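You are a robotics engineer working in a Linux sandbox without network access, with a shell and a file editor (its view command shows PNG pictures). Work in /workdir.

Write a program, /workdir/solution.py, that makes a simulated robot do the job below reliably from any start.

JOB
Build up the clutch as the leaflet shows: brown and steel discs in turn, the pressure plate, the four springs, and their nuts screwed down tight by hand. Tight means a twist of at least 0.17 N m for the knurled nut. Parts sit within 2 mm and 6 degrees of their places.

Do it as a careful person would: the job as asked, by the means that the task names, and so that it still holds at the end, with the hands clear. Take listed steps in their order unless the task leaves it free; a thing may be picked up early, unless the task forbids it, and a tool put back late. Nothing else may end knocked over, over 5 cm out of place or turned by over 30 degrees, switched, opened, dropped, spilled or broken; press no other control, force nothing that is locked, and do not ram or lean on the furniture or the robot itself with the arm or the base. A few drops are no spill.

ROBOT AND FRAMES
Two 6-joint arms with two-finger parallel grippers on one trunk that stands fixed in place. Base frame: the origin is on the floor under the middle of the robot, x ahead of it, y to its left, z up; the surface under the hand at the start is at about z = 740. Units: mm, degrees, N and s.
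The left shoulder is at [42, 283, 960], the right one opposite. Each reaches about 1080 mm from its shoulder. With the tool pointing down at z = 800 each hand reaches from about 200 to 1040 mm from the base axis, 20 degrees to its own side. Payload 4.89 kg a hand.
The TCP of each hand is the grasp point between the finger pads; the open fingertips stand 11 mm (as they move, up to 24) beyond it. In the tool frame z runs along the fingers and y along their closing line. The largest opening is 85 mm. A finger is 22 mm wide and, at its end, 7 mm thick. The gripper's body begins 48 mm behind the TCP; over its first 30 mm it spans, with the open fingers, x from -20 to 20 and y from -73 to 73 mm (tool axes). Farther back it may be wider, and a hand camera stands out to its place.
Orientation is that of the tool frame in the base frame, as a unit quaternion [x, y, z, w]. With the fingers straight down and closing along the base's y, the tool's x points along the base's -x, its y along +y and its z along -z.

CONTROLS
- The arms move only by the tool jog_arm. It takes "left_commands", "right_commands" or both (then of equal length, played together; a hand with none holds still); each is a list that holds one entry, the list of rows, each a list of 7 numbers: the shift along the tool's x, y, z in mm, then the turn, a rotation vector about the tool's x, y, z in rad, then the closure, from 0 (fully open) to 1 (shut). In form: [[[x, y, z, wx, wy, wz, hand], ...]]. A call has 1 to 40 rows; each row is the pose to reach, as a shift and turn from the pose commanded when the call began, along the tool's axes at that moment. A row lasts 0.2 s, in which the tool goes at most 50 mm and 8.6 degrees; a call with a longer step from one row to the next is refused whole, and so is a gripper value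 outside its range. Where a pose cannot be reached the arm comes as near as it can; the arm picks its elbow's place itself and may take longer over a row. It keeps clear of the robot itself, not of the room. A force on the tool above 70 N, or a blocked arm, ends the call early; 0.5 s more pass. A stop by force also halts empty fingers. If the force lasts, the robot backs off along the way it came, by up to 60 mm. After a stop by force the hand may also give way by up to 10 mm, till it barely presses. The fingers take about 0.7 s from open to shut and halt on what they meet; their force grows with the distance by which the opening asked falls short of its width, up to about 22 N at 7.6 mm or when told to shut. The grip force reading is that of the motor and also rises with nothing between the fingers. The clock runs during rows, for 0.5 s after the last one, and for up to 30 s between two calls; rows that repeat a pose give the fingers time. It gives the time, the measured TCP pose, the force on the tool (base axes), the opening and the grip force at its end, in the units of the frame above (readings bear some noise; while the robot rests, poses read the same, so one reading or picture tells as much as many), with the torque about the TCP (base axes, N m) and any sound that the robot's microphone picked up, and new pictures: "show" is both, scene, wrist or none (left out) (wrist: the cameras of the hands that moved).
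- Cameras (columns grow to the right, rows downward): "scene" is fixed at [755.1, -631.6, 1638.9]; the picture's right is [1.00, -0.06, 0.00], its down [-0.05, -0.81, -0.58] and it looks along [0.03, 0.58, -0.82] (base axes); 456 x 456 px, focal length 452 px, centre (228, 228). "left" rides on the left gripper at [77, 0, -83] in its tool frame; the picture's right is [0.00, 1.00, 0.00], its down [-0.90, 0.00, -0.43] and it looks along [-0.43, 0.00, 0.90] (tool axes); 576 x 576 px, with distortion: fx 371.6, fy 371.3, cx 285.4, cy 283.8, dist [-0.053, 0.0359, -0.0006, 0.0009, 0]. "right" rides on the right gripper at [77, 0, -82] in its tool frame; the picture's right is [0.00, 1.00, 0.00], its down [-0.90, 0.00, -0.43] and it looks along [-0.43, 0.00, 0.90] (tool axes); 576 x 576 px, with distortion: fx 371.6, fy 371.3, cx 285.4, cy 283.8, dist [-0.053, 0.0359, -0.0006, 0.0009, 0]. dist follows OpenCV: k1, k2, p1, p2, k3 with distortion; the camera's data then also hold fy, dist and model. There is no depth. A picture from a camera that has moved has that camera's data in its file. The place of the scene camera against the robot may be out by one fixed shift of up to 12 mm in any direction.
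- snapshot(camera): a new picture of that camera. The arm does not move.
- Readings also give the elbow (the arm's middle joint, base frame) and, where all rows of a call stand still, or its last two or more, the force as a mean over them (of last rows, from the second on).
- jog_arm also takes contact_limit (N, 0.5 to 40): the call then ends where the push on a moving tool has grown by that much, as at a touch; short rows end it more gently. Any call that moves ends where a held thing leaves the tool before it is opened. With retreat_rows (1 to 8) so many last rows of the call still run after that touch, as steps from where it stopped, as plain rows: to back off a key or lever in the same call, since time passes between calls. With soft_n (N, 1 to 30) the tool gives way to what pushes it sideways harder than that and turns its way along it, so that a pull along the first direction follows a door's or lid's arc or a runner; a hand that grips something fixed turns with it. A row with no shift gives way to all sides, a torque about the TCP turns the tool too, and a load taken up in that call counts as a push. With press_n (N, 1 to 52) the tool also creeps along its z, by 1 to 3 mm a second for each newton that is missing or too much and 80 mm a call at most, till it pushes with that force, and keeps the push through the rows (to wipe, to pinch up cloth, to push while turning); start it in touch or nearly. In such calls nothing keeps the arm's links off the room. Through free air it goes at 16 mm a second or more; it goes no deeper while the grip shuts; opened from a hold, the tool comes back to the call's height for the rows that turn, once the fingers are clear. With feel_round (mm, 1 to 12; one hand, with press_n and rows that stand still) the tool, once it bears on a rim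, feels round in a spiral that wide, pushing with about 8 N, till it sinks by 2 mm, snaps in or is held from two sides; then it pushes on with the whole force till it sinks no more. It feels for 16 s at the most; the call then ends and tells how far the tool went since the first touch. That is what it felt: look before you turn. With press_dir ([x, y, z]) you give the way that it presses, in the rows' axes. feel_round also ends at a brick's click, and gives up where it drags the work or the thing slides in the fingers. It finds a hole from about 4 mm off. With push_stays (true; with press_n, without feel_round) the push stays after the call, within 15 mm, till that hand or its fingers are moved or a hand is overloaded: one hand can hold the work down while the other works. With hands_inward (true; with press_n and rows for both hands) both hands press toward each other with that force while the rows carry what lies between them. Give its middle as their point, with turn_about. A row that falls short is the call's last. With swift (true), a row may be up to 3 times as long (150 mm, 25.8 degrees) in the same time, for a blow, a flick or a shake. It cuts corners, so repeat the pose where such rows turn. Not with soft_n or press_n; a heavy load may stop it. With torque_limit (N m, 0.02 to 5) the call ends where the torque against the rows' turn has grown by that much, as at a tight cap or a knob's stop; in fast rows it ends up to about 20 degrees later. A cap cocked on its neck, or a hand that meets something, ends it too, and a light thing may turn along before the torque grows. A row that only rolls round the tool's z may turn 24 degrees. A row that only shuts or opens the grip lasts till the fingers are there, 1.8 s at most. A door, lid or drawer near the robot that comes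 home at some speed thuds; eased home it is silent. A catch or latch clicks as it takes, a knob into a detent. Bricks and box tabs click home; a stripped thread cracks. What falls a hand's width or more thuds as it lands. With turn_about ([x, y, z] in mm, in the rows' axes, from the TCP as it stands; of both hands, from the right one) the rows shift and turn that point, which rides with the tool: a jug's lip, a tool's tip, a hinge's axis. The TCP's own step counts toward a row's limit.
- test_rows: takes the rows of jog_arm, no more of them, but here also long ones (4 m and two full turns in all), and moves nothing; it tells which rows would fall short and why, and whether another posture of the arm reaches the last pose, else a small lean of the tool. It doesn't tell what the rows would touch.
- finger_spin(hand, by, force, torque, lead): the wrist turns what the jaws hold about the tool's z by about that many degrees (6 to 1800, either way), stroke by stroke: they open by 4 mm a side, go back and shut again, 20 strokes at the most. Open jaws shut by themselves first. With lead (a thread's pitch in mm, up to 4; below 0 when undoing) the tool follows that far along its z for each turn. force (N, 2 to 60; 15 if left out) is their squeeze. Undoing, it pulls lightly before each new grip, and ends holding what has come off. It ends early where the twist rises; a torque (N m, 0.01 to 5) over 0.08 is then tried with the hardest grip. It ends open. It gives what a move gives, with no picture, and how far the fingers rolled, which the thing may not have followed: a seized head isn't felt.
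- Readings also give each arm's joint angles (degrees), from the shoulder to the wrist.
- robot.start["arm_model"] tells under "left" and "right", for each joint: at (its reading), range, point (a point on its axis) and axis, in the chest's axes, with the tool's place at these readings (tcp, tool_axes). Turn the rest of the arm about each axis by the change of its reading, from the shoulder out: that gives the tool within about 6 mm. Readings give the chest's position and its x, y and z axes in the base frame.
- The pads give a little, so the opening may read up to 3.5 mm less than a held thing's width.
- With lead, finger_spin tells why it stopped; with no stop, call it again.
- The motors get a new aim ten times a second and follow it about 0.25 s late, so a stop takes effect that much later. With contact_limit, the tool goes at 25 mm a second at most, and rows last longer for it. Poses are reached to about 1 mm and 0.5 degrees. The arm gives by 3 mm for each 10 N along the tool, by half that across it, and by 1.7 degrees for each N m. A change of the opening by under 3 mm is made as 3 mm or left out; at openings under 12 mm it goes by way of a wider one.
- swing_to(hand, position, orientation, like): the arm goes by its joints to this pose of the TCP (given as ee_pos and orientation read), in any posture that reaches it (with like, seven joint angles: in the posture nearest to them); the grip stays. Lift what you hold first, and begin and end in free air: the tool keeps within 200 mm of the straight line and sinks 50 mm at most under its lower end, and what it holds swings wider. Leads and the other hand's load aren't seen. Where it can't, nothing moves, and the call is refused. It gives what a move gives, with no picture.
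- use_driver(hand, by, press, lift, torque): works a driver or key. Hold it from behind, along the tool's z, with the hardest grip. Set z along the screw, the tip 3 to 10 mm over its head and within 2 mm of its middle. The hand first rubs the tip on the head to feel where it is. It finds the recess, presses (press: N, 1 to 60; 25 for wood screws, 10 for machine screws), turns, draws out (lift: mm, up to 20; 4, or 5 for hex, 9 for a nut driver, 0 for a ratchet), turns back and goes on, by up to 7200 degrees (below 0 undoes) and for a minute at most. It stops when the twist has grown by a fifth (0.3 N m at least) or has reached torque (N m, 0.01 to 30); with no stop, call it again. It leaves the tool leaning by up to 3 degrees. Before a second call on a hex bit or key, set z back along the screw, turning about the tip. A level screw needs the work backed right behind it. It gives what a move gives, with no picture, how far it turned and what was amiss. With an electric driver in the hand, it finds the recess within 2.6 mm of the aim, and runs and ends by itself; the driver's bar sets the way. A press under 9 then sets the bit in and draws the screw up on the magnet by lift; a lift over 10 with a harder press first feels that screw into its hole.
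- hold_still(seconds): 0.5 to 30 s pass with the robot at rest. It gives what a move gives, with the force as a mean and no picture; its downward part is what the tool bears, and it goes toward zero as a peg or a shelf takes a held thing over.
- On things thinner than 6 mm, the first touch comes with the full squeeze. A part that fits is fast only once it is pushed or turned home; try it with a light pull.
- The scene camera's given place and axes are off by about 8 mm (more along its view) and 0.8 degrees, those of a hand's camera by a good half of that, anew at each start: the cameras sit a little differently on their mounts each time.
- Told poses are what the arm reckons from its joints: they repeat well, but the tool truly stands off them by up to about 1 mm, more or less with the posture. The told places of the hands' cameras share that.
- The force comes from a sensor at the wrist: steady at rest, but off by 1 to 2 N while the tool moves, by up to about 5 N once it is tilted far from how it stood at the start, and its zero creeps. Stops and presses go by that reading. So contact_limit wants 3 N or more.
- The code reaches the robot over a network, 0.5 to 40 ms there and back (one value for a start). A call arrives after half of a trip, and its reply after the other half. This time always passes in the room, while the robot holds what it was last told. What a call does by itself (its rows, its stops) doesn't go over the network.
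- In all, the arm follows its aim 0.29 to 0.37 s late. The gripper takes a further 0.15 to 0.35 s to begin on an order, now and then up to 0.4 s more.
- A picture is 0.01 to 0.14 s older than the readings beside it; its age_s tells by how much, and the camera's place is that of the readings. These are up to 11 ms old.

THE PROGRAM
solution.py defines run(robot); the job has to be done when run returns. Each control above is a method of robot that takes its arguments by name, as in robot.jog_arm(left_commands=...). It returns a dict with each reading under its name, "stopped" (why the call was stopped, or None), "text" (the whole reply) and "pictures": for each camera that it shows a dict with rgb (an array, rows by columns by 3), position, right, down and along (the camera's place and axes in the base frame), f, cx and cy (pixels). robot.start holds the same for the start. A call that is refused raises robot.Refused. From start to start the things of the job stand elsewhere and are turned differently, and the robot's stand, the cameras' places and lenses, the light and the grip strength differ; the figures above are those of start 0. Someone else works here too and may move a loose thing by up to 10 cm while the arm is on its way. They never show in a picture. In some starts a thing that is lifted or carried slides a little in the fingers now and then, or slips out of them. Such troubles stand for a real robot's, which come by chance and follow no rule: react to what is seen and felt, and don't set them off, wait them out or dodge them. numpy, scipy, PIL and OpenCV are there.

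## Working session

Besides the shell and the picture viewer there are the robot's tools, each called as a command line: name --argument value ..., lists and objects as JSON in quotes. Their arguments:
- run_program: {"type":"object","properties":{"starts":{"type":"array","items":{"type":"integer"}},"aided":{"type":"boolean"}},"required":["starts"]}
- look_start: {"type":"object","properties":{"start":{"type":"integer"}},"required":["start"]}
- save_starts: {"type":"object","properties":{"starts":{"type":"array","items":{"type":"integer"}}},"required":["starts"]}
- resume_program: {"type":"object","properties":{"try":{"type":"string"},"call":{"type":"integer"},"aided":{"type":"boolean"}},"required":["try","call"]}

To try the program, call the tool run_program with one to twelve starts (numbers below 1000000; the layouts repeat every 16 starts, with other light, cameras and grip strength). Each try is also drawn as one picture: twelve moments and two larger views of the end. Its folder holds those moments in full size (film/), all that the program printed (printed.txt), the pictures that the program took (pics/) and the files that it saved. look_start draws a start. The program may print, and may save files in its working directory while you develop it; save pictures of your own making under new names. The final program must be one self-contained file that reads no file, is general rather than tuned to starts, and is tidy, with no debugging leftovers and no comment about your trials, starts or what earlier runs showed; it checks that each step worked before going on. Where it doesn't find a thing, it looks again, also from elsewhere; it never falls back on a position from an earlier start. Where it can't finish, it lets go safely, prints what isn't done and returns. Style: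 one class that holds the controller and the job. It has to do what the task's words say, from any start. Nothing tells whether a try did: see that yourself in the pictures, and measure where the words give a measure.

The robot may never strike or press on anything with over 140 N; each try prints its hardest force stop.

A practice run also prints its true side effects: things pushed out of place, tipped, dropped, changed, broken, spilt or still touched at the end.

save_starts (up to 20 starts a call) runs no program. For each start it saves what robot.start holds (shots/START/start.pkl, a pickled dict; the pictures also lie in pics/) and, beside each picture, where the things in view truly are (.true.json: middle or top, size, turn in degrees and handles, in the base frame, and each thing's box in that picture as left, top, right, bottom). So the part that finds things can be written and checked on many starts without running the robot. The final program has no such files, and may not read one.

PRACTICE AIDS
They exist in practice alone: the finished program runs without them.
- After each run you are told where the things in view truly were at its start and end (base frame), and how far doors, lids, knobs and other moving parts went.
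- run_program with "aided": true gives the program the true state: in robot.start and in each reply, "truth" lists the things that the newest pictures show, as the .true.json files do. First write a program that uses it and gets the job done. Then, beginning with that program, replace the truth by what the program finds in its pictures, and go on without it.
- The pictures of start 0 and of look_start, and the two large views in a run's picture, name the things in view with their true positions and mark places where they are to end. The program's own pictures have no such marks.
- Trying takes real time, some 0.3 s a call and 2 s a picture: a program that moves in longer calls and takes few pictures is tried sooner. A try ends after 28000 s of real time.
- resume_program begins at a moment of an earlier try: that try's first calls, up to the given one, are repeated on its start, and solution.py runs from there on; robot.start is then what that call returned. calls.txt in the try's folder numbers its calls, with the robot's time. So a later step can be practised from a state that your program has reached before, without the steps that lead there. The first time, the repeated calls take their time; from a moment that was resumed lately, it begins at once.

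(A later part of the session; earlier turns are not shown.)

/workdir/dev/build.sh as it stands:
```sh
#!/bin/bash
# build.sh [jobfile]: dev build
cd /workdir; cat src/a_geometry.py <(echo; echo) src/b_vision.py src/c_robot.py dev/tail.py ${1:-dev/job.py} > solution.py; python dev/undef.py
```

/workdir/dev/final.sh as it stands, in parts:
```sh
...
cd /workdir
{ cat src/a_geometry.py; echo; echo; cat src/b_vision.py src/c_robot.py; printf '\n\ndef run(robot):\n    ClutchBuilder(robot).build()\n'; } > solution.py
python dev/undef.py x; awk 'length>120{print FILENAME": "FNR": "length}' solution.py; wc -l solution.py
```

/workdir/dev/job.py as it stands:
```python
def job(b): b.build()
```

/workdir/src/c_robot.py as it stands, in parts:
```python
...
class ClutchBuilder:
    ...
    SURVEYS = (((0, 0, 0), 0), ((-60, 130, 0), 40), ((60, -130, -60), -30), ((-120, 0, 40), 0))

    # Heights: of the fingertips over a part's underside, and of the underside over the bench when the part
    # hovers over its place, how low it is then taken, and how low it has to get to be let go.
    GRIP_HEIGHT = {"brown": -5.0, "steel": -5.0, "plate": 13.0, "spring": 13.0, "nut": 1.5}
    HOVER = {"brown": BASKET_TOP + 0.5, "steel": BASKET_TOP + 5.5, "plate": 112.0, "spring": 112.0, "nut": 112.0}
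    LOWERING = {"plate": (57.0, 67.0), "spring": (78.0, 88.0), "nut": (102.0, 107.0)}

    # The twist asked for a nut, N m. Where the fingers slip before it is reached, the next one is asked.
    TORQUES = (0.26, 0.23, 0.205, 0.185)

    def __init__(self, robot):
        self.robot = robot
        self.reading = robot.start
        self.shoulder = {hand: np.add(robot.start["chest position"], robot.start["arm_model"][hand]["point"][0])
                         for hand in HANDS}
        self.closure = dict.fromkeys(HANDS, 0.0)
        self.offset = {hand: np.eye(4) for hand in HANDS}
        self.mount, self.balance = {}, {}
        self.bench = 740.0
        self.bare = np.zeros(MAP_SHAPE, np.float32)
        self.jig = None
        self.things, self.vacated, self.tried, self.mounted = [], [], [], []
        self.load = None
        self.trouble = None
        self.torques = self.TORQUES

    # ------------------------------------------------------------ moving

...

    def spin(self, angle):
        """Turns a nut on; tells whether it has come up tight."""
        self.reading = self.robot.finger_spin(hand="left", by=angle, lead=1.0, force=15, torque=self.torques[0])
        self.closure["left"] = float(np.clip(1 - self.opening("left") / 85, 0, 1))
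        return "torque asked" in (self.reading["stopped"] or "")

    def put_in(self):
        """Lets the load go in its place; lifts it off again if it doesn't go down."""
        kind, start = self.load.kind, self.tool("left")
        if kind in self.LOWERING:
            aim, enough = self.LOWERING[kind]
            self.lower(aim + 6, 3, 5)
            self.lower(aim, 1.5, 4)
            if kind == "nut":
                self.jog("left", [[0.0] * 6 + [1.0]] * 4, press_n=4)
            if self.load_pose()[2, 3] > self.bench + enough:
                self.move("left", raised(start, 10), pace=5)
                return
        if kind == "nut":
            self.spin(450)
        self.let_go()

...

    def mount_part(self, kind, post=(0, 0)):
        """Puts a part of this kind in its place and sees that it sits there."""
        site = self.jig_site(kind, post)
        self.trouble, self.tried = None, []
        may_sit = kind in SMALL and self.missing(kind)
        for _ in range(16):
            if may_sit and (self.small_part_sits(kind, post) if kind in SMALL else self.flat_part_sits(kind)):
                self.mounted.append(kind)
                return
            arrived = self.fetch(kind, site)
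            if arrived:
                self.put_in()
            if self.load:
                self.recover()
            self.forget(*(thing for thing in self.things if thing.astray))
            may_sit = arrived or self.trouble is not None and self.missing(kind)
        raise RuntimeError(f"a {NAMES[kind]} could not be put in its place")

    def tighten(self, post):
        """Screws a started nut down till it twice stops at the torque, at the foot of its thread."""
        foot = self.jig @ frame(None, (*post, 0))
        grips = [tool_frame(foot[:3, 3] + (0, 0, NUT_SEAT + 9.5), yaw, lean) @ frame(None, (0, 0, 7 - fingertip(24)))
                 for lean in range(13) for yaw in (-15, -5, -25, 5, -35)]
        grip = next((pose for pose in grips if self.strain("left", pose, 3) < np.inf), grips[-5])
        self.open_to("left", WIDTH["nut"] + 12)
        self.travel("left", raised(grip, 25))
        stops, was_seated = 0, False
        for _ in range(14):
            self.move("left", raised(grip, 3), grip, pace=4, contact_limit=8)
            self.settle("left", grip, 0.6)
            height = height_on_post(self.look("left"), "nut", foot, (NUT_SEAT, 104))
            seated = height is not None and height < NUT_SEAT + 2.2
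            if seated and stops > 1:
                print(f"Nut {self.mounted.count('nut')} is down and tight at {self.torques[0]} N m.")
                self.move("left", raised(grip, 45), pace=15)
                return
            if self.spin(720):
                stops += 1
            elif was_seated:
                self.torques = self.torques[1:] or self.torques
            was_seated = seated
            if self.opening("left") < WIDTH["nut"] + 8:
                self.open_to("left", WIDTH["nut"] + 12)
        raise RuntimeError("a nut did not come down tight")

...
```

```bash
cd /workdir; python - <<'E'
p='src/c_robot.py'; s=open(p).read()
def rep(a,b):
    global s
    assert s.count(a)==1,a
    s=s.replace(a,b)
rep('''    # The twist asked for a nut, N m. Where the fingers slip before it is reached, the next one is asked.
    TORQUES = (0.26, 0.23, 0.205, 0.185)
''','''    # The twist asked for each nut, N m. Where the fingers slip short of it, a lower one proves the nut tight.
    TORQUES = (0.26, 0.26, 0.23, 0.205, 0.185)
''')
rep('''        self.torques = self.TORQUES

''','''
''')
rep('''    def spin(self, angle):
        """Turns a nut on; tells whether it has come up tight."""
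        self.reading = self.robot.finger_spin(hand="left", by=angle, lead=1.0, force=15, torque=self.torques[0])
''','''    def spin(self, angle, torque):
        """Turns a nut on; tells whether the twist has risen to this torque."""
        self.reading = self.robot.finger_spin(hand="left", by=angle, lead=1.0, force=15, torque=torque)
''')
rep("self.spin(450)","self.spin(450, self.TORQUES[0])")
rep('''        stops, was_seated = 0, False
        for _ in range(14):''','''        torques, stops, was_seated = self.TORQUES, 0, False
        for _ in range(18):''')
rep("tight at {self.torques[0]} N m","tight at {torques[0]} N m")
rep('''            if self.spin(720):
                stops += 1
            elif was_seated:
                self.torques = self.torques[1:] or self.torques
''','''            if self.spin(720, torques[0]):
                stops += 1
            elif was_seated:
                torques = torques[1:] or torques
''')
open(p,'w').write(s)
E
cat dev/job_drop.py; for s in 37 39 40 42 33; do echo -n "$s: "; awk '{print $4}' runs/020_start$s/calls.txt | sort | uniq -c | tr '\n' ' '; echo; done
```

```text
def job(b):
    i=which(b); rng=np.random.default_rng(i+SEED); done=set(); orig=b.haul
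    def haul(target):
        key=len(b.mounted); kind=b.load.kind
        if key in done or b.load.hand!='left' or b.off_jig(target@b.load.held)>60 or kind not in DIST: return orig(target)
        done.add(key); d=rng.uniform(*DIST[kind]); mv=b.move
        def move(hand,*poses,**k):
            b.move=mv; end=(poses[-1]@b.load.held)[:2,3]
            far=[norm((p@b.load.held)[:2,3]-end) for p in poses]
            n=next(j for j,f in enumerate(far) if f<=d)
            last=poses[n]
            if n: last=next((p for p in b.path(hand,poses[n-1],poses[n],2) if norm((p@b.load.held)[:2,3]-end)<=d),last)
            if not mv(hand,*poses[:n],last,**k): return False
            say(b.robot,'!! DROP',kind,round(d),'h',round(b.load_pose()[2,3]-b.bench)); b.open_to(hand,WIDTH[kind]+8); b.open_to(hand,0); return False
        b.move=move; return orig(target)
    b.haul=haul; b.build()
37:      22 finger_spin     397 jog_arm     142 snapshot 
39:      20 finger_spin     353 jog_arm     129 snapshot 
40:      20 finger_spin     360 jog_arm     136 snapshot 
42:      20 finger_spin     360 jog_arm     134 snapshot 
33:      22 finger_spin     357 jog_arm     133 snapshot 
```

View /workdir/runs/020_start37/film.png

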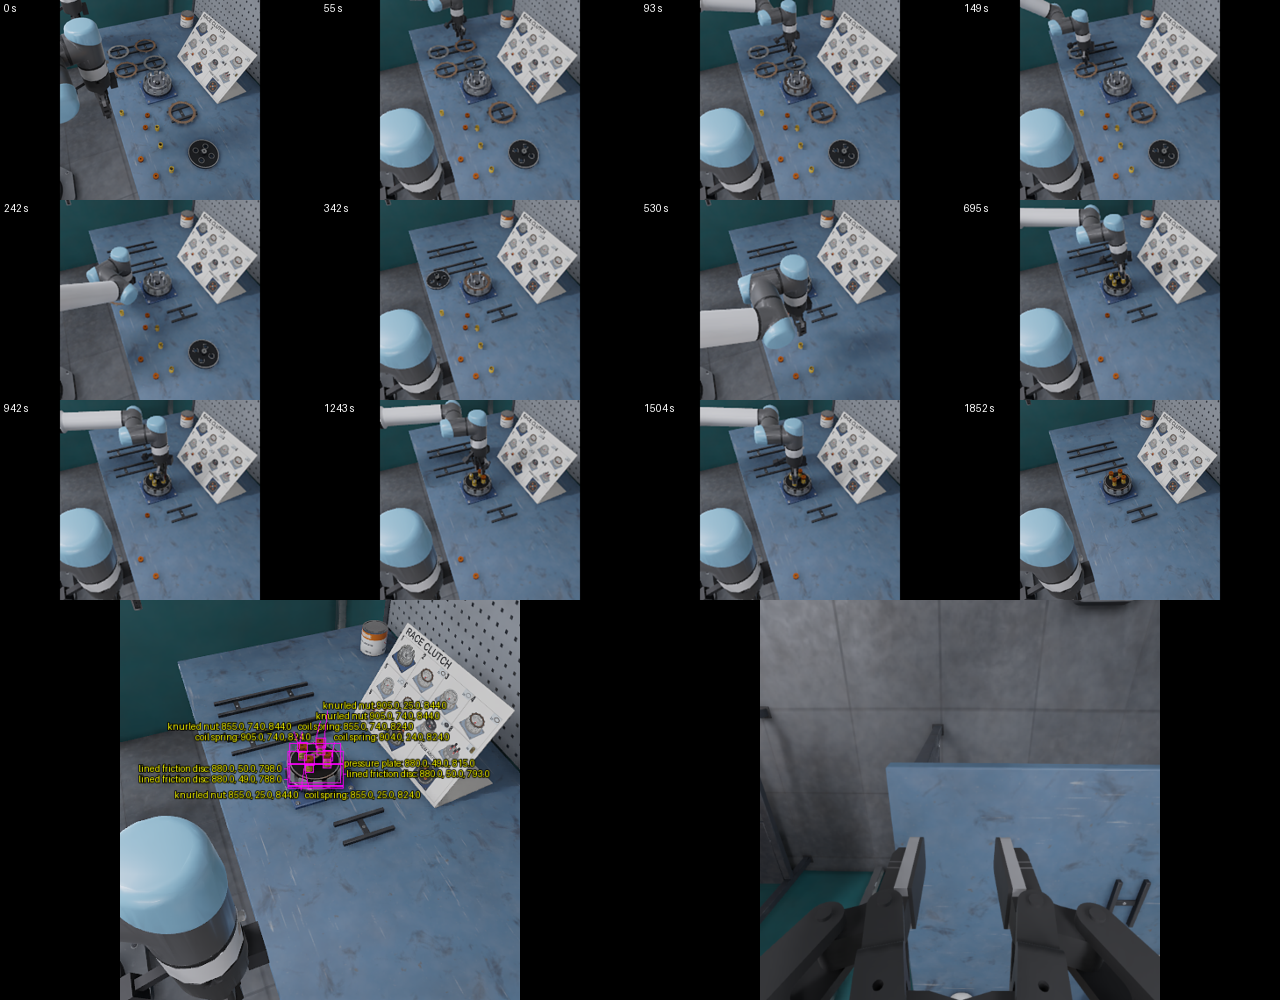

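```bash
cd /workdir; (echo "SEED=200; DIST=dict(spring=(0,220),nut=(0,220))"; cat dev/job_drop.py) > dev/job.py; dev/build.sh
```

```text
(no output)
```

run_program --starts '[0,1,2,3,4,5,6,7]' --aided true

```text
start 0: the program ran to its end; ended at 913 s after 477 calls; force stops 0; side effects: none; picture: runs/022_start0/film.png
truly, at the start (base frame, mm): lined friction disc middle [680.0, 290.0, 753.0], turned -82.0 degrees; plain steel disc middle [704.0, 505.0, 753.0], turned -73.0 degrees; lined friction disc middle [923.0, -96.0, 749.0], turned -102.0 degrees; plain steel disc middle [886.0, 297.0, 753.0], turned -86.0 degrees; lined friction disc middle [886.0, 475.0, 754.0], turned -73.0 degrees; pressure plate middle [952.0, -358.0, 755.0], turned 15.0 degrees; coil spring middle [742.0, -59.0, 754.0], turned -112.0 degrees; coil spring middle [697.0, -55.0, 754.0], turned -37.0 degrees; coil spring middle [798.0, -108.0, 754.0], turned 113.0 degrees; coil spring middle [860.0, -238.0, 754.0], turned -132.0 degrees; knurled nut middle [729.0, 17.0, 746.0], turned 118.0 degrees; knurled nut middle [605.0, -85.0, 746.0], turned 155.0 degrees; knurled nut middle [769.0, -159.0, 746.0], turned 31.0 degrees; knurled nut middle [711.0, -302.0, 746.0], turned -149.0 degrees
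truly, at the end (base frame, mm): lined friction disc middle [830.0, 100.0, 793.0], turned -60.0 degrees; lined friction disc middle [830.0, 100.0, 798.0], turned -150.0 degrees; lined friction disc middle [830.0, 99.0, 788.0], turned -90.0 degrees; pressure plate middle [830.0, 99.0, 815.0], turned 90.0 degrees; coil spring middle [855.0, 74.0, 824.0], turned -115.0 degrees; coil spring middle [854.0, 125.0, 824.0], turned 0.0 degrees; coil spring middle [840.0, -18.0, 750.0], turned 88.0 degrees; coil spring middle [805.0, 75.0, 824.0], turned 104.0 degrees; knurled nut middle [729.0, 17.0, 746.0], turned 118.0 degrees; knurled nut middle [605.0, -85.0, 746.0], turned 155.0 degrees; knurled nut middle [769.0, -159.0, 746.0], turned 31.0 degrees; knurled nut middle [711.0, -302.0, 746.0], turned -149.0 degrees
Stopped: a spring could not be put in its place. Not done: set spring 4, start nut 1, tighten nut 1, start nut 2, tighten nut 2, start nut 3, tighten nut 3, start nut 4, tighten nut 4.

start 1: the program ran to its end; ended at 872 s after 438 calls; force stops 0; side effects: clutch coil on the floor; picture: runs/022_start1/film.png
truly, at the start (base frame, mm): lined friction disc middle [758.0, 247.0, 754.0], turned -82.0 degrees; plain steel disc middle [758.0, 425.0, 753.0], turned -70.0 degrees; lined friction disc middle [942.0, -150.0, 754.0], turned -100.0 degrees; plain steel disc middle [936.0, 247.0, 753.0], turned -86.0 degrees; lined friction disc middle [936.0, 425.0, 754.0], turned -73.0 degrees; pressure plate middle [969.0, -369.0, 755.0], turned 11.0 degrees; coil spring middle [755.0, -101.0, 754.0], turned -112.0 degrees; coil spring middle [714.0, -129.0, 754.0], turned -90.0 degrees; coil spring middle [817.0, -206.0, 754.0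], turned 44.0 degrees; coil spring middle [842.0, -337.0, 754.0], turned 60.0 degrees; knurled nut middle [665.0, -102.0, 746.0], turned -163.0 degrees; knurled nut middle [781.0, -161.0, 746.0], turned -3.0 degrees; knurled nut middle [683.0, -319.0, 746.0], turned -159.0 degrees; knurled nut middle [766.0, -340.0, 746.0], turned -160.0 degrees
truly, at the end (base frame, mm): lined friction disc middle [880.0, 50.0, 793.0], turned -90.0 degrees; lined friction disc middle [880.0, 50.0, 798.0], turned -60.0 degrees; lined friction disc middle [880.0, 50.0, 788.0], turned -60.0 degrees; pressure plate middle [880.0, 50.0, 815.0], turned 90.0 degrees; coil spring middle [905.0, 25.0, 824.0], turned -96.0 degrees; coil spring middle [799.0, 180.0, 14.0], turned -9.0 degrees; coil spring middle [905.0, 75.0, 824.0], turned 74.0 degrees; coil spring middle [855.0, 24.0, 824.0], turned 129.0 degrees; knurled nut middle [665.0, -102.0, 746.0], turned -163.0 degrees; knurled nut middle [781.0, -161.0, 746.0], turned -3.0 degrees; knurled nut middle [683.0, -319.0, 746.0], turned -159.0 degrees; knurled nut middle [766.0, -340.0, 746.0], turned -160.0 degrees
Stopped: no spring was found. Not done: set spring 4, start nut 1, tighten nut 1, start nut 2, tighten nut 2, start nut 3, tighten nut 3, start nut 4, tighten nut 4.

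start 2: the program ran to its end; ended at 2350 s after 1031 calls; force stops 0; side effects: none; picture: runs/022_start2/film.png
truly, at the start (base frame, mm): lined friction disc middle [708.0, 297.0, 754.0], turned -82.0 degrees; plain steel disc middle [680.0, 481.0, 752.0], turned -70.0 degrees; lined friction disc middle [883.0, -103.0, 754.0], turned -102.0 degrees; plain steel disc middle [886.0, 297.0, 753.0], turned -86.0 degrees; lined friction disc middle [886.0, 475.0, 754.0], turned -73.0 degrees; pressure plate middle [875.0, -420.0, 755.0], turned 119.0 degrees; coil spring middle [710.0, 90.0, 754.0], turned -102.0 degrees; coil spring middle [629.0, -21.0, 754.0], turned -142.0 degrees; coil spring middle [708.0, -78.0, 754.0], turned 37.0 degrees; coil spring middle [809.0, -257.0, 754.0], turned -126.0 degrees; knurled nut middle [737.0, -174.0, 746.0], turned 65.0 degrees; knurled nut middle [637.0, -205.0, 746.0], turned -14.0 degrees; knurled nut middle [661.0, -159.0, 746.0], turned -96.0 degrees; knurled nut middle [750.0, -231.0, 746.0], turned 16.0 degrees
truly, at the end (base frame, mm): lined friction disc middle [830.0, 100.0, 793.0], turned -90.0 degrees; lined friction disc middle [830.0, 100.0, 798.0], turned 0.0 degrees; lined friction disc middle [830.0, 100.0, 788.0], turned -90.0 degrees; pressure plate middle [830.0, 100.0, 815.0], turned 180.0 degrees; coil spring middle [854.0, 75.0, 824.0], turned -93.0 degrees; coil spring middle [805.0, 76.0, 824.0], turned -136.0 degrees; coil spring middle [855.0, 125.0, 824.0], turned 132.0 degrees; coil spring middle [806.0, 124.0, 824.0], turned -92.0 degrees; knurled nut middle [769.0, -221.0, 746.0], turned 95.0 degrees; knurled nut middle [855.0, 125.0, 844.0], turned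 73.0 degrees; knurled nut middle [855.0, 75.0, 844.0], turned -90.0 degrees; knurled nut middle [747.0, -232.0, 746.0], turned 17.0 degrees
Nut 1 is down and tight at 0.26 N m.
Nut 2 is down and tight at 0.26 N m.
Stopped: a nut could not be put in its place. Not done: start nut 3, tighten nut 3, start nut 4, tighten nut 4.

start 3: the program ran to its end; ended at 2001 s after 788 calls; force stops 0; side effects: none; picture: runs/022_start3/film.png
truly, at the start (base frame, mm): lined friction disc middle [708.0, 247.0, 754.0], turned -82.0 degrees; plain steel disc middle [708.0, 425.0, 753.0], turned -70.0 degrees; lined friction disc middle [886.0, -147.0, 754.0], turned -101.0 degrees; plain steel disc middle [886.0, 247.0, 753.0], turned -86.0 degrees; lined friction disc middle [925.0, 463.0, 750.0], turned -69.0 degrees; pressure plate middle [885.0, -384.0, 755.0], turned -22.0 degrees; coil spring middle [632.0, -62.0, 754.0], turned -137.0 degrees; coil spring middle [627.0, -139.0, 754.0], turned 70.0 degrees; coil spring middle [715.0, -214.0, 754.0], turned 53.0 degrees; coil spring middle [733.0, -412.0, 754.0], turned 123.0 degrees; knurled nut middle [705.0, -152.0, 746.0], turned -80.0 degrees; knurled nut middle [605.0, -190.0, 746.0], turned 105.0 degrees; knurled nut middle [748.0, -323.0, 746.0], turned -37.0 degrees; knurled nut middle [619.0, -373.0, 746.0], turned -119.0 degrees
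truly, at the end (base frame, mm): lined friction disc middle [830.0, 50.0, 793.0], turned -90.0 degrees; plain steel disc middle [830.0, 50.0, 796.0], turned -150.0 degrees; lined friction disc middle [830.0, 50.0, 798.0], turned -150.0 degrees; plain steel disc middle [830.0, 50.0, 790.0], turned -90.0 degrees; lined friction disc middle [830.0, 50.0, 788.0], turned -90.0 degrees; pressure plate middle [830.0, 49.0, 815.0], turned 0.0 degrees; coil spring middle [855.0, 25.0, 824.0], turned -121.0 degrees; coil spring middle [854.0, 75.0, 824.0], turned 20.0 degrees; coil spring middle [806.0, 24.0, 824.0], turned 147.0 degrees; coil spring middle [804.0, 75.0, 824.0], turned 125.0 degrees; knurled nut middle [855.0, 25.0, 844.0], turned 7.0 degrees; knurled nut middle [805.0, 25.0, 844.0], turned 120.0 degrees; knurled nut middle [805.0, 74.0, 844.0], turned 26.0 degrees; knurled nut middle [855.0, 74.0, 844.0], turned -109.0 degrees
Nut 1 is down and tight at 0.26 N m.
Nut 2 is down and tight at 0.26 N m.
Nut 3 is down and tight at 0.26 N m.
Nut 4 is down and tight at 0.26 N m.
The clutch is built up.

start 4: the program ran to its end; ended at 933 s after 499 calls; force stops 0; side effects: none; picture: runs/022_start4/film.png
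truly, at the start (base frame, mm): lined friction disc middle [758.0, 347.0, 754.0], turned -82.0 degrees; plain steel disc middle [758.0, 530.0, 753.0], turned -70.0 degrees; lined friction disc middle [942.0, -52.0, 754.0], turned -104.0 degrees; plain steel disc middle [936.0, 347.0, 753.0], turned -86.0 degrees; lined friction disc middle [936.0, 525.0, 754.0], turned -73.0 degrees; pressure plate middle [969.0, -337.0, 755.0], turned -175.0 degrees; coil spring middle [799.0, 15.0, 754.0], turned -173.0 degrees; coil spring middle [779.0, -91.0, 754.0], turned -36.0 degrees; coil spring middle [740.0, -208.0, 754.0], turned -166.0 degrees; coil spring middle [778.0, -309.0, 754.0], turned -163.0 degrees; knurled nut middle [718.0, 143.0, 746.0], turned 119.0 degrees; knurled nut middle [755.0, -17.0, 746.0], turned -66.0 degrees; knurled nut middle [809.0, -191.0, 746.0], turned 76.0 degrees; knurled nut middle [734.0, -150.0, 746.0], turned -29.0 degrees
truly, at the end (base frame, mm): lined friction disc middle [880.0, 150.0, 793.0], turned -90.0 degrees; lined friction disc middle [880.0, 150.0, 798.0], turned 180.0 degrees; lined friction disc middle [880.0, 150.0, 788.0], turned -90.0 degrees; pressure plate middle [880.0, 150.0, 815.0], turned -90.0 degrees; coil spring middle [905.0, 126.0, 824.0], turned 93.0 degrees; coil spring middle [908.0, 51.0, 750.0], turned -73.0 degrees; coil spring middle [905.0, 174.0, 824.0], turned -160.0 degrees; coil spring middle [856.0, 126.0, 824.0], turned 154.0 degrees; knurled nut middle [718.0, 143.0, 746.0], turned 119.0 degrees; knurled nut middle [755.0, -17.0, 746.0], turned -66.0 degrees; knurled nut middle [809.0, -191.0, 746.0], turned 76.0 degrees; knurled nut middle [734.0, -150.0, 746.0], turned -29.0 degrees
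Stopped: a spring could not be put in its place. Not done: set spring 4, start nut 1, tighten nut 1, start nut 2, tighten nut 2, start nut 3, tighten nut 3, start nut 4, tighten nut 4.

start 5: the program ran to its end; ended at 1020 s after 522 calls; force stops 0; side effects: none; picture: runs/022_start5/film.png
truly, at the start (base frame, mm): lined friction disc middle [758.0, 247.0, 754.0], turned -82.0 degrees; plain steel disc middle [758.0, 425.0, 753.0], turned -70.0 degrees; lined friction disc middle [936.0, -147.0, 754.0], turned -101.0 degrees; plain steel disc middle [936.0, 247.0, 753.0], turned -86.0 degrees; lined friction disc middle [936.0, 425.0, 754.0], turned -73.0 degrees; pressure plate middle [933.0, -377.0, 755.0], turned -177.0 degrees; coil spring middle [658.0, -47.0, 754.0], turned 135.0 degrees; coil spring middle [789.0, -190.0, 754.0], turned 87.0 degrees; coil spring middle [772.0, -280.0, 754.0], turned 56.0 degrees; coil spring middle [775.0, -396.0, 754.0], turned -138.0 degrees; knurled nut middle [772.0, -100.0, 746.0], turned -137.0 degrees; knurled nut middle [740.0, -163.0, 746.0], turned 148.0 degrees; knurled nut middle [672.0, -307.0, 746.0], turned 118.0 degrees; knurled nut middle [707.0, -397.0, 746.0], turned 92.0 degrees
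truly, at the end (base frame, mm): lined friction disc middle [880.0, 50.0, 793.0], turned -90.0 degrees; lined friction disc middle [880.0, 50.0, 798.0], turned -60.0 degrees; lined friction disc middle [880.0, 49.0, 788.0], turned -60.0 degrees; pressure plate middle [880.0, 49.0, 815.0], turned 180.0 degrees; coil spring middle [904.0, 25.0, 824.0], turned 36.0 degrees; coil spring middle [884.0, 42.0, 840.0], turned -81.0 degrees; coil spring middle [905.0, 74.0, 824.0], turned 55.0 degrees; coil spring middle [855.0, 24.0, 824.0], turned -78.0 degrees; knurled nut middle [772.0, -100.0, 746.0], turned -137.0 degrees; knurled nut middle [740.0, -163.0, 746.0], turned 148.0 degrees; knurled nut middle [672.0, -307.0, 746.0], turned 118.0 degrees; knurled nut middle [707.0, -397.0, 746.0], turned 92.0 degrees
Stopped: no spring was found. Not done: set spring 4, start nut 1, tighten nut 1, start nut 2, tighten nut 2, start nut 3, tighten nut 3, start nut 4, tighten nut 4.

start 6: the program ran to its end; ended at 1583 s after 618 calls; force stops 0; side effects: none; picture: runs/022_start6/film.png
truly, at the start (base frame, mm): lined friction disc middle [708.0, 297.0, 754.0], turned -82.0 degrees; plain steel disc middle [708.0, 475.0, 753.0], turned -70.0 degrees; lined friction disc middle [886.0, -97.0, 754.0], turned -101.0 degrees; plain steel disc middle [886.0, 297.0, 753.0], turned -86.0 degrees; lined friction disc middle [886.0, 475.0, 754.0], turned -73.0 degrees; pressure plate middle [920.0, -287.0, 755.0], turned 99.0 degrees; coil spring middle [657.0, 22.0, 754.0], turned -96.0 degrees; coil spring middle [768.0, -63.0, 754.0], turned -14.0 degrees; coil spring middle [648.0, -100.0, 754.0], turned 68.0 degrees; coil spring middle [748.0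, -248.0, 754.0], turned 173.0 degrees; knurled nut middle [722.0, -36.0, 746.0], turned 165.0 degrees; knurled nut middle [660.0, -32.0, 746.0], turned 159.0 degrees; knurled nut middle [796.0, -229.0, 746.0], turned 46.0 degrees; knurled nut middle [795.0, -371.0, 746.0], turned 22.0 degrees
truly, at the end (base frame, mm): lined friction disc middle [830.0, 100.0, 793.0], turned -90.0 degrees; plain steel disc middle [830.0, 100.0, 796.0], turned -150.0 degrees; lined friction disc middle [830.0, 100.0, 798.0], turned 0.0 degrees; lined friction disc middle [830.0, 99.0, 788.0], turned -90.0 degrees; pressure plate middle [831.0, 100.0, 815.0], turned 180.0 degrees; coil spring middle [805.0, 76.0, 824.0], turned -135.0 degrees; coil spring middle [854.0, 76.0, 824.0], turned -13.0 degrees; coil spring middle [855.0, 125.0, 824.0], turned -136.0 degrees; coil spring middle [805.0, 125.0, 824.0], turned 131.0 degrees; knurled nut middle [827.0, 122.0, 822.0], turned 180.0 degrees; knurled nut middle [855.0, 75.0, 844.0], turned 180.0 degrees; knurled nut middle [855.0, 124.0, 844.0], turned 104.0 degrees; knurled nut middle [805.0, 75.0, 844.0], turned 82.0 degrees
Nut 1 is down and tight at 0.26 N m.
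Nut 2 is down and tight at 0.26 N m.
Nut 3 is down and tight at 0.26 N m.
Stopped: a nut could not be put in its place. Not done: start nut 4, tighten nut 4.

start 7: the program ran to its end; ended at 2342 s after 645 calls; force stops 0; side effects: none; picture: runs/022_start7/film.png
truly, at the start (base frame, mm): lined friction disc middle [758.0, 297.0, 754.0], turned -82.0 degrees; plain steel disc middle [758.0, 475.0, 753.0], turned -70.0 degrees; lined friction disc middle [936.0, -97.0, 754.0], turned -101.0 degrees; plain steel disc middle [936.0, 297.0, 753.0], turned -86.0 degrees; lined friction disc middle [936.0, 475.0, 754.0], turned -73.0 degrees; pressure plate middle [906.0, -362.0, 755.0], turned -80.0 degrees; coil spring middle [815.0, -5.0, 754.0], turned -103.0 degrees; coil spring middle [686.0, -78.0, 754.0], turned 125.0 degrees; coil spring middle [885.0, -257.0, 754.0], turned 169.0 degrees; coil spring middle [682.0, -290.0, 754.0], turned -178.0 degrees; knurled nut middle [780.0, 76.0, 746.0], turned -89.0 degrees; knurled nut middle [662.0, -7.0, 746.0], turned -139.0 degrees; knurled nut middle [767.0, -150.0, 746.0], turned -81.0 degrees; knurled nut middle [755.0, -247.0, 746.0], turned -6.0 degrees
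truly, at the end (base frame, mm): lined friction disc middle [880.0, 100.0, 793.0], turned -90.0 degrees; plain steel disc middle [880.0, 100.0, 796.0], turned -150.0 degrees; lined friction disc middle [880.0, 100.0, 798.0], turned -180.0 degrees; lined friction disc middle [880.0, 100.0, 788.0], turned -90.0 degrees; pressure plate middle [881.0, 100.0, 815.0], turned 0.0 degrees; coil spring middle [904.0, 75.0, 824.0], turned -22.0 degrees; coil spring middle [856.0, 75.0, 824.0], turned 149.0 degrees; coil spring middle [855.0, 125.0, 824.0], turned 154.0 degrees; coil spring middle [905.0, 125.0, 824.0], turned -134.0 degrees; knurled nut middle [905.0, 125.0, 844.0], turned -71.0 degrees; knurled nut middle [856.0, 76.0, 845.0], turned -26.0 degrees; knurled nut middle [905.0, 75.0, 844.0], turned -40.0 degrees; knurled nut middle [755.0, -247.0, 746.0], turned -6.0 degrees
Nut 1 is down and tight at 0.26 N m.
Nut 2 is down and tight at 0.26 N m.
Stopped: a nut did not come down tight. Not done: tighten nut 3, start nut 4, tighten nut 4.
```

```bash
cd /workdir; for s in 0 1 2 3 4 5 6 7; do echo "=== $s"; grep -E "DROP|MARK.*(spring|nut|end)|^>> [0-9]+ (relay|pick|survey)|FALSE.*(pick|relay|put_down|carry)" runs/022_start$s/log.txt | sed -n '/MARK.*spring/,$p' | sed -E 's/^(>>|<<|==|!!) //; s/mount_part //' | tr '\n' ';' | cut -c1-2600; echo; done
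```

```text
=== 0
MARK 172 spring ;172 pick left spring[696 -55 740]t0 ;DROP spring 142 h 58;FALSE 184 carry;189 pick left spring[743 -55 740]t0 ;MARK 208 spring ;208 pick left spring[797 -108 740]t0 ;DROP spring 146 h 91;FALSE 219 carry;224 relay spring[825 -17 750]t90 ;FALSE 224 relay;224 relay spring[708 -61 750]t90 ;224 pick right spring[708 -61 750]t90 ;237 relay spring[827 -17 750]t90 ;FALSE 237 relay;237 pick left spring[600 0 740]t0 ;MARK 258 spring ;258 relay spring[826 -17 750]t90 ;FALSE 258 relay;258 relay spring[860 -237 740]t0 ;258 pick right spring[860 -237 740]t0 ;271 pick left spring[600 40 740]t0 ;DROP spring 7 h 125;FALSE 283 carry;288 relay spring[826 -17 750]t90 ;FALSE 288 relay;288 relay spring[667 21 750]t90 ;288 pick right spring[667 21 750]t90 ;302 relay spring[827 -18 750]t90 ;FALSE 302 relay;302 pick left spring[600 0 740]t0 ;MARK 325 spring ;325 relay spring[826 -17 750]t90 ;FALSE 325 relay;325 survey  ;336 relay spring[825 -18 750]t90 ;FALSE 336 relay;336 survey  ;346 relay spring[825 -18 750]t90 ;FALSE 346 relay;346 survey  ;356 relay spring[825 -18 750]t90 ;FALSE 356 relay;356 survey  ;366 relay spring[826 -18 750]t90 ;FALSE 366 relay;366 survey  ;376 relay spring[826 -17 750]t90 ;FALSE 376 relay;376 survey  ;386 relay spring[826 -18 750]t90 ;FALSE 386 relay;386 survey  ;396 relay spring[826 -17 750]t90 ;FALSE 396 relay;396 survey  ;406 relay spring[826 -18 750]t90 ;FALSE 406 relay;406 survey  ;416 relay spring[826 -17 750]t90 ;FALSE 416 relay;416 survey  ;426 relay spring[825 -18 750]t90 ;FALSE 426 relay;426 survey  ;436 relay spring[826 -18 750]t90 ;FALSE 436 relay;436 survey  ;446 relay spring[826 -18 750]t90 ;FALSE 446 relay;446 survey  ;456 relay spring[825 -17 750]t90 ;FALSE 456 relay;456 survey  ;466 relay spring[826 -18 750]t90 ;FALSE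 466 relay;466 survey  ;476 relay spring[826 -18 750]t90 ;FALSE 476 relay;MARK 477 end;

=== 1
MARK 178 spring ;178 pick left spring[715 -130 740]t0 ;DROP spring 218 h 48;FALSE 190 carry;195 pick left spring[754 -102 740]t0 ;MARK 218 spring ;218 relay spring[695 -199 750]t90 ;218 pick right spring[695 -199 750]t90 ;232 pick left spring[648 -0 740]t0 ;FALSE 241 carry;248 pick left spring[641 39 740]t0 ;DROP spring 118 h 117;FALSE 259 carry;273 relay spring[816 -207 740]t0 ;273 pick right spring[816 -207 740]t0 ;296 pick left spring[648 -8 740]t0 ;MARK 316 spring ;325 relay spring[843 -338 740]t0 ;325 pick right spring[843 -338 740]t0 ;338 pick left spring[648 56 740]t0 ;DROP spring 107 h 66;FALSE 350 carry;364 pick left spring[701 60 740]t0 ;MARK 387 spring ;396 survey  ;407 survey  ;417 survey  ;427 survey  ;MARK 438 end;

=== 2
MARK 148 spring ;148 pick left spring[709 89 740]t0 ;DROP spring 76 h 125;FALSE 159 carry;166 pick left spring[777 82 810]t0 ;MARK 187 spring ;187 pick left spring[707 -78 740]t0 ;DROP spring 98 h 125;FALSE 200 carry;207 pick left spring[797 46 810]t0 ;MARK 224 spring ;224 pick left spring[628 -21 740]t0 ;DROP spring 179 h 48;FALSE 236 carry;241 pick left spring[635 -10 740]t0 ;MARK 263 spring ;263 relay spring[808 -257 740]t0 ;263 pick right spring[808 -257 740]t0 ;276 pick left spring[600 -0 740]t0 ;DROP spring 151 h 49;FALSE 289 carry;294 pick left spring[670 49 740]t0 ;MARK 317 nut ;317 pick left nut[736 -174 740]t0 ;DROP nut 66 h 124;FALSE 328 carry;342 pick left nut[660 -159 740]t0 ;MARK 388 nut ;398 pick left nut[636 -205 740]t0 ;DROP nut 97 h 124;FALSE 410 carry;417 relay nut[800 49 810]t0 ;417 pick right nut[800 49 810]t0 ;FALSE 426 pick;429 relay nut[800 49 810]t0 ;429 pick right nut[800 49 810]t0 ;FALSE 438 pick;441 relay nut[800 49 810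]t0 ;441 pick left nut[800 49 810]t0 ;461 pick left nut[600 -0 740]t0 ;MARK 505 nut ;515 pick left nut[750 -231 740]t0 ;FALSE 519 pick;519 survey  ;530 survey  ;540 survey  ;550 pick left nut[770 -220 740]t0 ;FALSE 554 pick;554 survey  ;564 survey  ;574 survey  ;584 pick left nut[769 -220 740]t0 ;FALSE 588 pick;588 survey  ;598 survey  ;608 survey  ;618 pick left nut[770 -221 740]t0 ;FALSE 622 pick;622 survey  ;632 survey  ;642 survey  ;652 pick left nut[769 -220 740]t0 ;FALSE 656 pick;656 survey  ;666 survey  ;676 survey  ;686 pick left nut[769 -220 740]t0 ;FALSE 690 pick;690 survey  ;700 survey  ;710 survey  ;720 pick left nut[769 -221 740]t0 ;FALSE 724 pick;724 survey  ;734 survey  ;744 survey  ;754 pick left nut[769 -220 740]t0 ;FALSE 758 pick;758 survey  ;768 survey  ;778 survey  ;788 pick left nut[769 -220 740]t0 ;FALSE 792 pick;792 survey  ;802 survey  ;812 survey  ;822 pick left nut[769 -220 740]t0 ;FALSE 826 pick;826 survey  ;836 survey  ;846 survey  ;856 pick left nut[768 -221 740]t0 ;FALSE 860 pick;860 survey  ;870 survey  ;880 survey  ;890 pick left nut[769 -220 740]t0 ;FALSE 894 pick;894 survey  ;904 survey  ;914 survey  ;924 pick left nut[769 -220 740]t0 ;FALSE 928 pick;928 survey  ;938 survey  ;948 survey  ;958 pick left nut[769 -220 740]t0 ;FALSE 962 pick;962 survey  ;972 survey  ;982 survey  ;992 pick left nut[770 -220 740]t0 ;FALSE 996 pick;996 survey  ;1006 survey  ;1016 survey  ;1026 pick left nut[769 -220 740]t0 ;FALSE 1030 pick;MARK 1031 end;

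=== 3
MARK 191 spring ;191 pick left spring[631 -61 740]t0 ;DROP spring 172 h 49;FALSE 204 carry;209 relay spring[640 -11 750]t90 ;209 pick left spring[640 -11 750]t90 ;224 pick left spring[600 0 740]t0 ;FALSE 227 pick;227 relay spring[611 -7 750]t90 ;227 pick left spring[611 -7 750]t90 ;238 pick left spring[600 -40 740]t0 ;FALSE 253 carry;260 pick left spring[600 9 740]t0 ;MARK 284 spring ;284 pick left spring[627 -138 740]t0 ;DROP spring 76 h 124;FALSE 298 carry;303 relay spring[703 -79 750]t90 ;303 pick left spring[703 -79 750]t90 ;315 pick left spring[600 -0 740]t0 ;FALSE 318 pick;318 relay spring[614 -4 750]t90 ;318 pick left spring[614 -4 750]t90 ;331 pick left spring[600 -40 740]t0 ;FALSE 346 carry;353 pick left spring[600 8 740]t0 ;MARK 372 spring ;372 pick left spring[715 -214 740]t0 ;DROP spring 19 h 124;FALSE 387 carry;394 pick left spring[798 7 810]t0 ;436 pick left spring[594 -28 740]t0 ;FALSE 445 carry;450 pick left spring[660 -11 740]t0 ;MARK 477 spring ;477 relay spring[733 -412 740]t0 ;477 pick right spring[733 -412 740]t0 ;490 pick left spring[600 -0 740]t0 ;DROP spring 51 h 124;FALSE 504 carry;509 pick left spring[630 -126 740]t0 ;MARK 528 nut ;528 pick left nut[705 -152 740]t0 ;DROP nut 70 h 125;FALSE 539 carry;544 pick left nut[778 -173 740]t0 ;MARK 590 nut ;590 pick left nut[619 -373 740]t0 ;DROP nut 190 h 56;FALSE 603 carry;608 pick left nut[770 -93 740]t0 ;MARK 654 nut ;654 pick left nut[605 -190 740]t0 ;DROP nut 136 h 48;FALSE 667 carry;672 pick left nut[713 -65 740]t0 ;MARK 715 nut ;715 relay nut[747 -323 740]t0 ;715 pick right nut[747 -323 740]t0 ;728 pick left nut[600 -0 740]t0 ;DROP nut 97 h 96;FALSE 741 carry;746 pick left nut[709 34 740]t0 ;MARK 788 end;

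=== 4
MARK 175 spring ;175 pick left spring[780 -91 740]t0 ;DROP spring 118 h 69;FALSE 187 carry;192 relay spring[895 47 750]t90 ;FALSE 192 relay;192 pick left spring[799 15 740]t0 ;MARK 217 spring ;217 pick left spring[740 -208 740]t0 ;DROP spring 179 h 56;FALSE 229 carry;234 pick left spring[834 12 740]t0 ;MARK 266 spring ;266 relay spring[895 47 750]t90 ;FALSE 266 relay;266 relay spring[778 -309 740]t0 ;266 pick right spring[778 -309 740]t0 ;FALSE 272 pick;272 relay spring[895 47 750]t90 ;FALSE 272 relay;272 relay spring[777 -309 740]t0 ;272 pick right spring[777 -309 740]t0 ;284 pick left spring[648 -24 740]t0 ;DROP spring 136 h 48;FALSE 296 carry;301 relay spring[783 32 750]t90 ;301 pick right spring[783 32 750]t90 ;319 pick left spring[648 -24 740]t0 ;MARK 347 spring ;347 relay spring[896 47 750]t90 ;FALSE 347 relay;347 survey  ;358 relay spring[895 47 750]t90 ;FALSE 358 relay;358 survey  ;368 relay spring[895 47 750]t90 ;FALSE 368 relay;368 survey  ;378 relay spring[895 47 750]t90 ;FALSE 378 relay;378 survey  ;388 relay spring[895 47 750]t90 ;FALSE 388 relay;388 survey  ;398 relay spring[896 46 750]t90 ;FALSE 398 relay;398 survey  ;408 relay spring[895 47 750]t90 ;FALSE 408 relay;408 survey  ;418 relay spring[895 47 750]t90 ;FALSE 418 relay;418 survey  ;428 relay spring[895 47 750]t90 ;FALSE 428 relay;428 survey  ;438 relay spring[896 47 750]t90 ;FALSE 438 relay;438 survey  ;448 relay spring[896 47 750]t90 ;FALSE 448 relay;448 survey  ;458 relay spring[895 47 750]t90 ;FALSE 458 relay;458 survey  ;468 relay spring[895 47 750]t90 ;FALSE 468 relay;468 survey  ;478 relay spring[895 46 750]t90 ;FALSE 478 relay;478 survey  ;488 relay spring[895 47 750]t90 ;FALSE 488 relay;488 survey  ;498 relay spring[895 47 750]t90 ;FALSE 498 relay;MARK 499 end;

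=== 5
MARK 168 spring ;168 pick left spring[658 -47 740]t0 ;DROP spring 200 h 47;FALSE 180 carry;185 relay spring[707 -27 750]t90 ;185 pick right spring[707 -27 750]t90 ;198 pick left spring[648 0 740]t0 ;MARK 218 spring ;218 pick left spring[790 -191 740]t0 ;DROP spring 50 h 125;FALSE 231 carry;238 relay spring[883 47 820]t90 ;FALSE 238 relay;238 relay spring[772 -280 740]t0 ;238 pick right spring[772 -280 740]t0 ;254 relay spring[883 47 820]t90 ;FALSE 254 relay;254 pick left spring[648 -0 740]t0 ;281 relay spring[882 47 820]t90 ;FALSE 281 relay;281 pick left spring[640 -40 740]t0 ;306 relay spring[882 47 820]t90 ;FALSE 306 relay;306 pick left spring[640 -0 740]t0 ;334 relay spring[881 47 820]t90 ;FALSE 334 relay;334 pick left spring[640 -41 740]t0 ;MARK 353 spring ;362 relay spring[774 -398 740]t0 ;362 pick right spring[774 -398 740]t0 ;375 pick left spring[648 48 740]t0 ;DROP spring 181 h 49;FALSE 390 carry;399 relay spring[881 38 820]t90 ;FALSE 399 relay;399 relay spring[624 28 750]t90 ;399 pick left spring[624 28 750]t90 ;416 relay spring[880 38 820]t90 ;FALSE 416 relay;416 pick left spring[640 -8 740]t0 ;446 relay spring[881 38 820]t90 ;FALSE 446 relay;446 pick left spring[641 -40 740]t0 ;MARK 469 spring ;471 relay spring[879 40 820]t90 ;FALSE 471 relay;480 survey  ;491 survey  ;501 survey  ;511 survey  ;MARK 522 end;

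=== 6
MARK 162 spring ;162 pick left spring[650 -101 740]t0 ;DROP spring 190 h 48;FALSE 174 carry;179 relay spring[671 -82 751]t90 ;179 pick left spring[671 -82 751]t90 ;194 pick left spring[769 -63 741]t0 ;MARK 214 spring ;214 pick left spring[600 -8 741]t0 ;DROP spring 85 h 124;FALSE 226 carry;233 pick left spring[780 88 811]t0 ;MARK 255 spring ;255 pick left spring[658 22 741]t0 ;FALSE 259 pick;259 pick left spring[658 22 741]t0 ;DROP spring 219 h 88;FALSE 271 carry;276 pick left spring[716 78 741]t0 ;MARK 300 spring ;300 pick left spring[750 -250 741]t0 ;DROP spring 71 h 125;FALSE 311 carry;318 pick left spring[790 57 811]t0 ;MARK 339 nut ;339 pick left nut[662 -32 741]t0 ;DROP nut 196 h 48;FALSE 351 carry;356 pick left nut[684 -19 741]t0 ;MARK 395 nut ;395 pick left nut[723 -37 741]t0 ;DROP nut 24 h 126;FALSE 408 carry;415 relay nut[854 101 811]t0 ;FALSE 415 relay;415 relay nut[798 -230 741]t0 ;415 pick right nut[798 -230 741]t0 ;431 relay nut[853 101 811]t0 ;FALSE 431 relay;431 pick left nut[600 0 741]t0 ;MARK 483 nut ;486 relay nut[828 115 823]t90 ;FALSE 486 relay;486 relay nut[795 -371 741]t0 ;486 pick right nut[795 -371 741]t0 ;502 relay nut[828 113 823]t90 ;FALSE 502 relay;502 pick left nut[600 -40 741]t0 ;DROP nut 187 h 48;FALSE 515 carry;522 relay nut[832 113 823]t90 ;FALSE 522 relay;522 pick left nut[640 -6 741]t0 ;MARK 572 nut ;577 relay nut[829 116 823]t90 ;FALSE 577 relay;579 relay nut[827 112 823]t90 ;FALSE 579 relay;581 relay nut[832 113 823]t90 ;FALSE 581 relay;585 relay nut[829 116 823]t90 ;FALSE 585 relay;589 relay nut[829 116 823]t90 ;FALSE 589 relay;591 relay nut[833 113 823]t90 ;FALSE 591 relay;593 relay nut[832 113 823]t90 ;FALSE 593 relay;595 relay nut[826 113 823]t90 ;FALSE 595 relay;597 relay nut[828 116 823]t90 ;FALSE 597 relay;601 relay nut[829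 116 823]t90 ;FALSE 601 relay;605 relay nut[829 116 823]t90 ;FALSE 605 relay;607 relay nut[829 113 823]t90 ;FALSE 607 relay;609 relay nut[832 113 823]t90 ;FALSE 609 relay;613 relay nut[829 116 823]t90 ;FALSE 613 relay;615 relay nut[832 113 823]t90 ;FALSE 615 relay;617 relay nut[832 119 811]t0 ;FALSE 617 relay;MARK 618 end;

=== 7
MARK 184 spring ;184 pick left spring[686 -78 740]t0 ;DROP spring 61 h 126;FALSE 197 carry;202 pick left spring[814 -6 740]t0 ;MARK 225 spring ;225 pick left spring[679 -283 740]t0 ;DROP spring 109 h 126;FALSE 240 carry;245 pick left spring[775 -26 740]t0 ;MARK 268 spring ;268 relay spring[802 -93 750]t90 ;268 pick left spring[802 -93 750]t90 ;FALSE 276 pick;276 relay spring[802 -92 750]t90 ;276 pick right spring[802 -92 750]t90 ;291 pick left spring[648 64 740]t0 ;DROP spring 194 h 48;FALSE 304 carry;309 pick left spring[661 63 740]t0 ;MARK 332 spring ;332 relay spring[886 -257 740]t0 ;332 pick right spring[886 -257 740]t0 ;349 pick left spring[640 -72 740]t0 ;DROP spring 127 h 63;FALSE 363 carry;368 relay spring[721 81 750]t90 ;368 pick right spring[721 81 750]t90 ;382 pick left spring[648 64 740]t0 ;MARK 405 nut ;405 pick left nut[766 -150 740]t0 ;DROP nut 178 h 48;FALSE 417 carry;422 pick left nut[809 -86 740]t0 ;MARK 465 nut ;465 pick left nut[662 -6 740]t0 ;DROP nut 105 h 126;FALSE 477 carry;482 pick left nut[780 77 740]t0 ;MARK 525 nut ;525 pick left nut[733 120 740]t0 ;DROP nut 185 h 47;FALSE 539 carry;544 relay nut[715 87 752]t90 ;544 pick left nut[715 87 752]t90 ;556 pick left nut[648 0 740]t0 ;MARK 645 end;
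```

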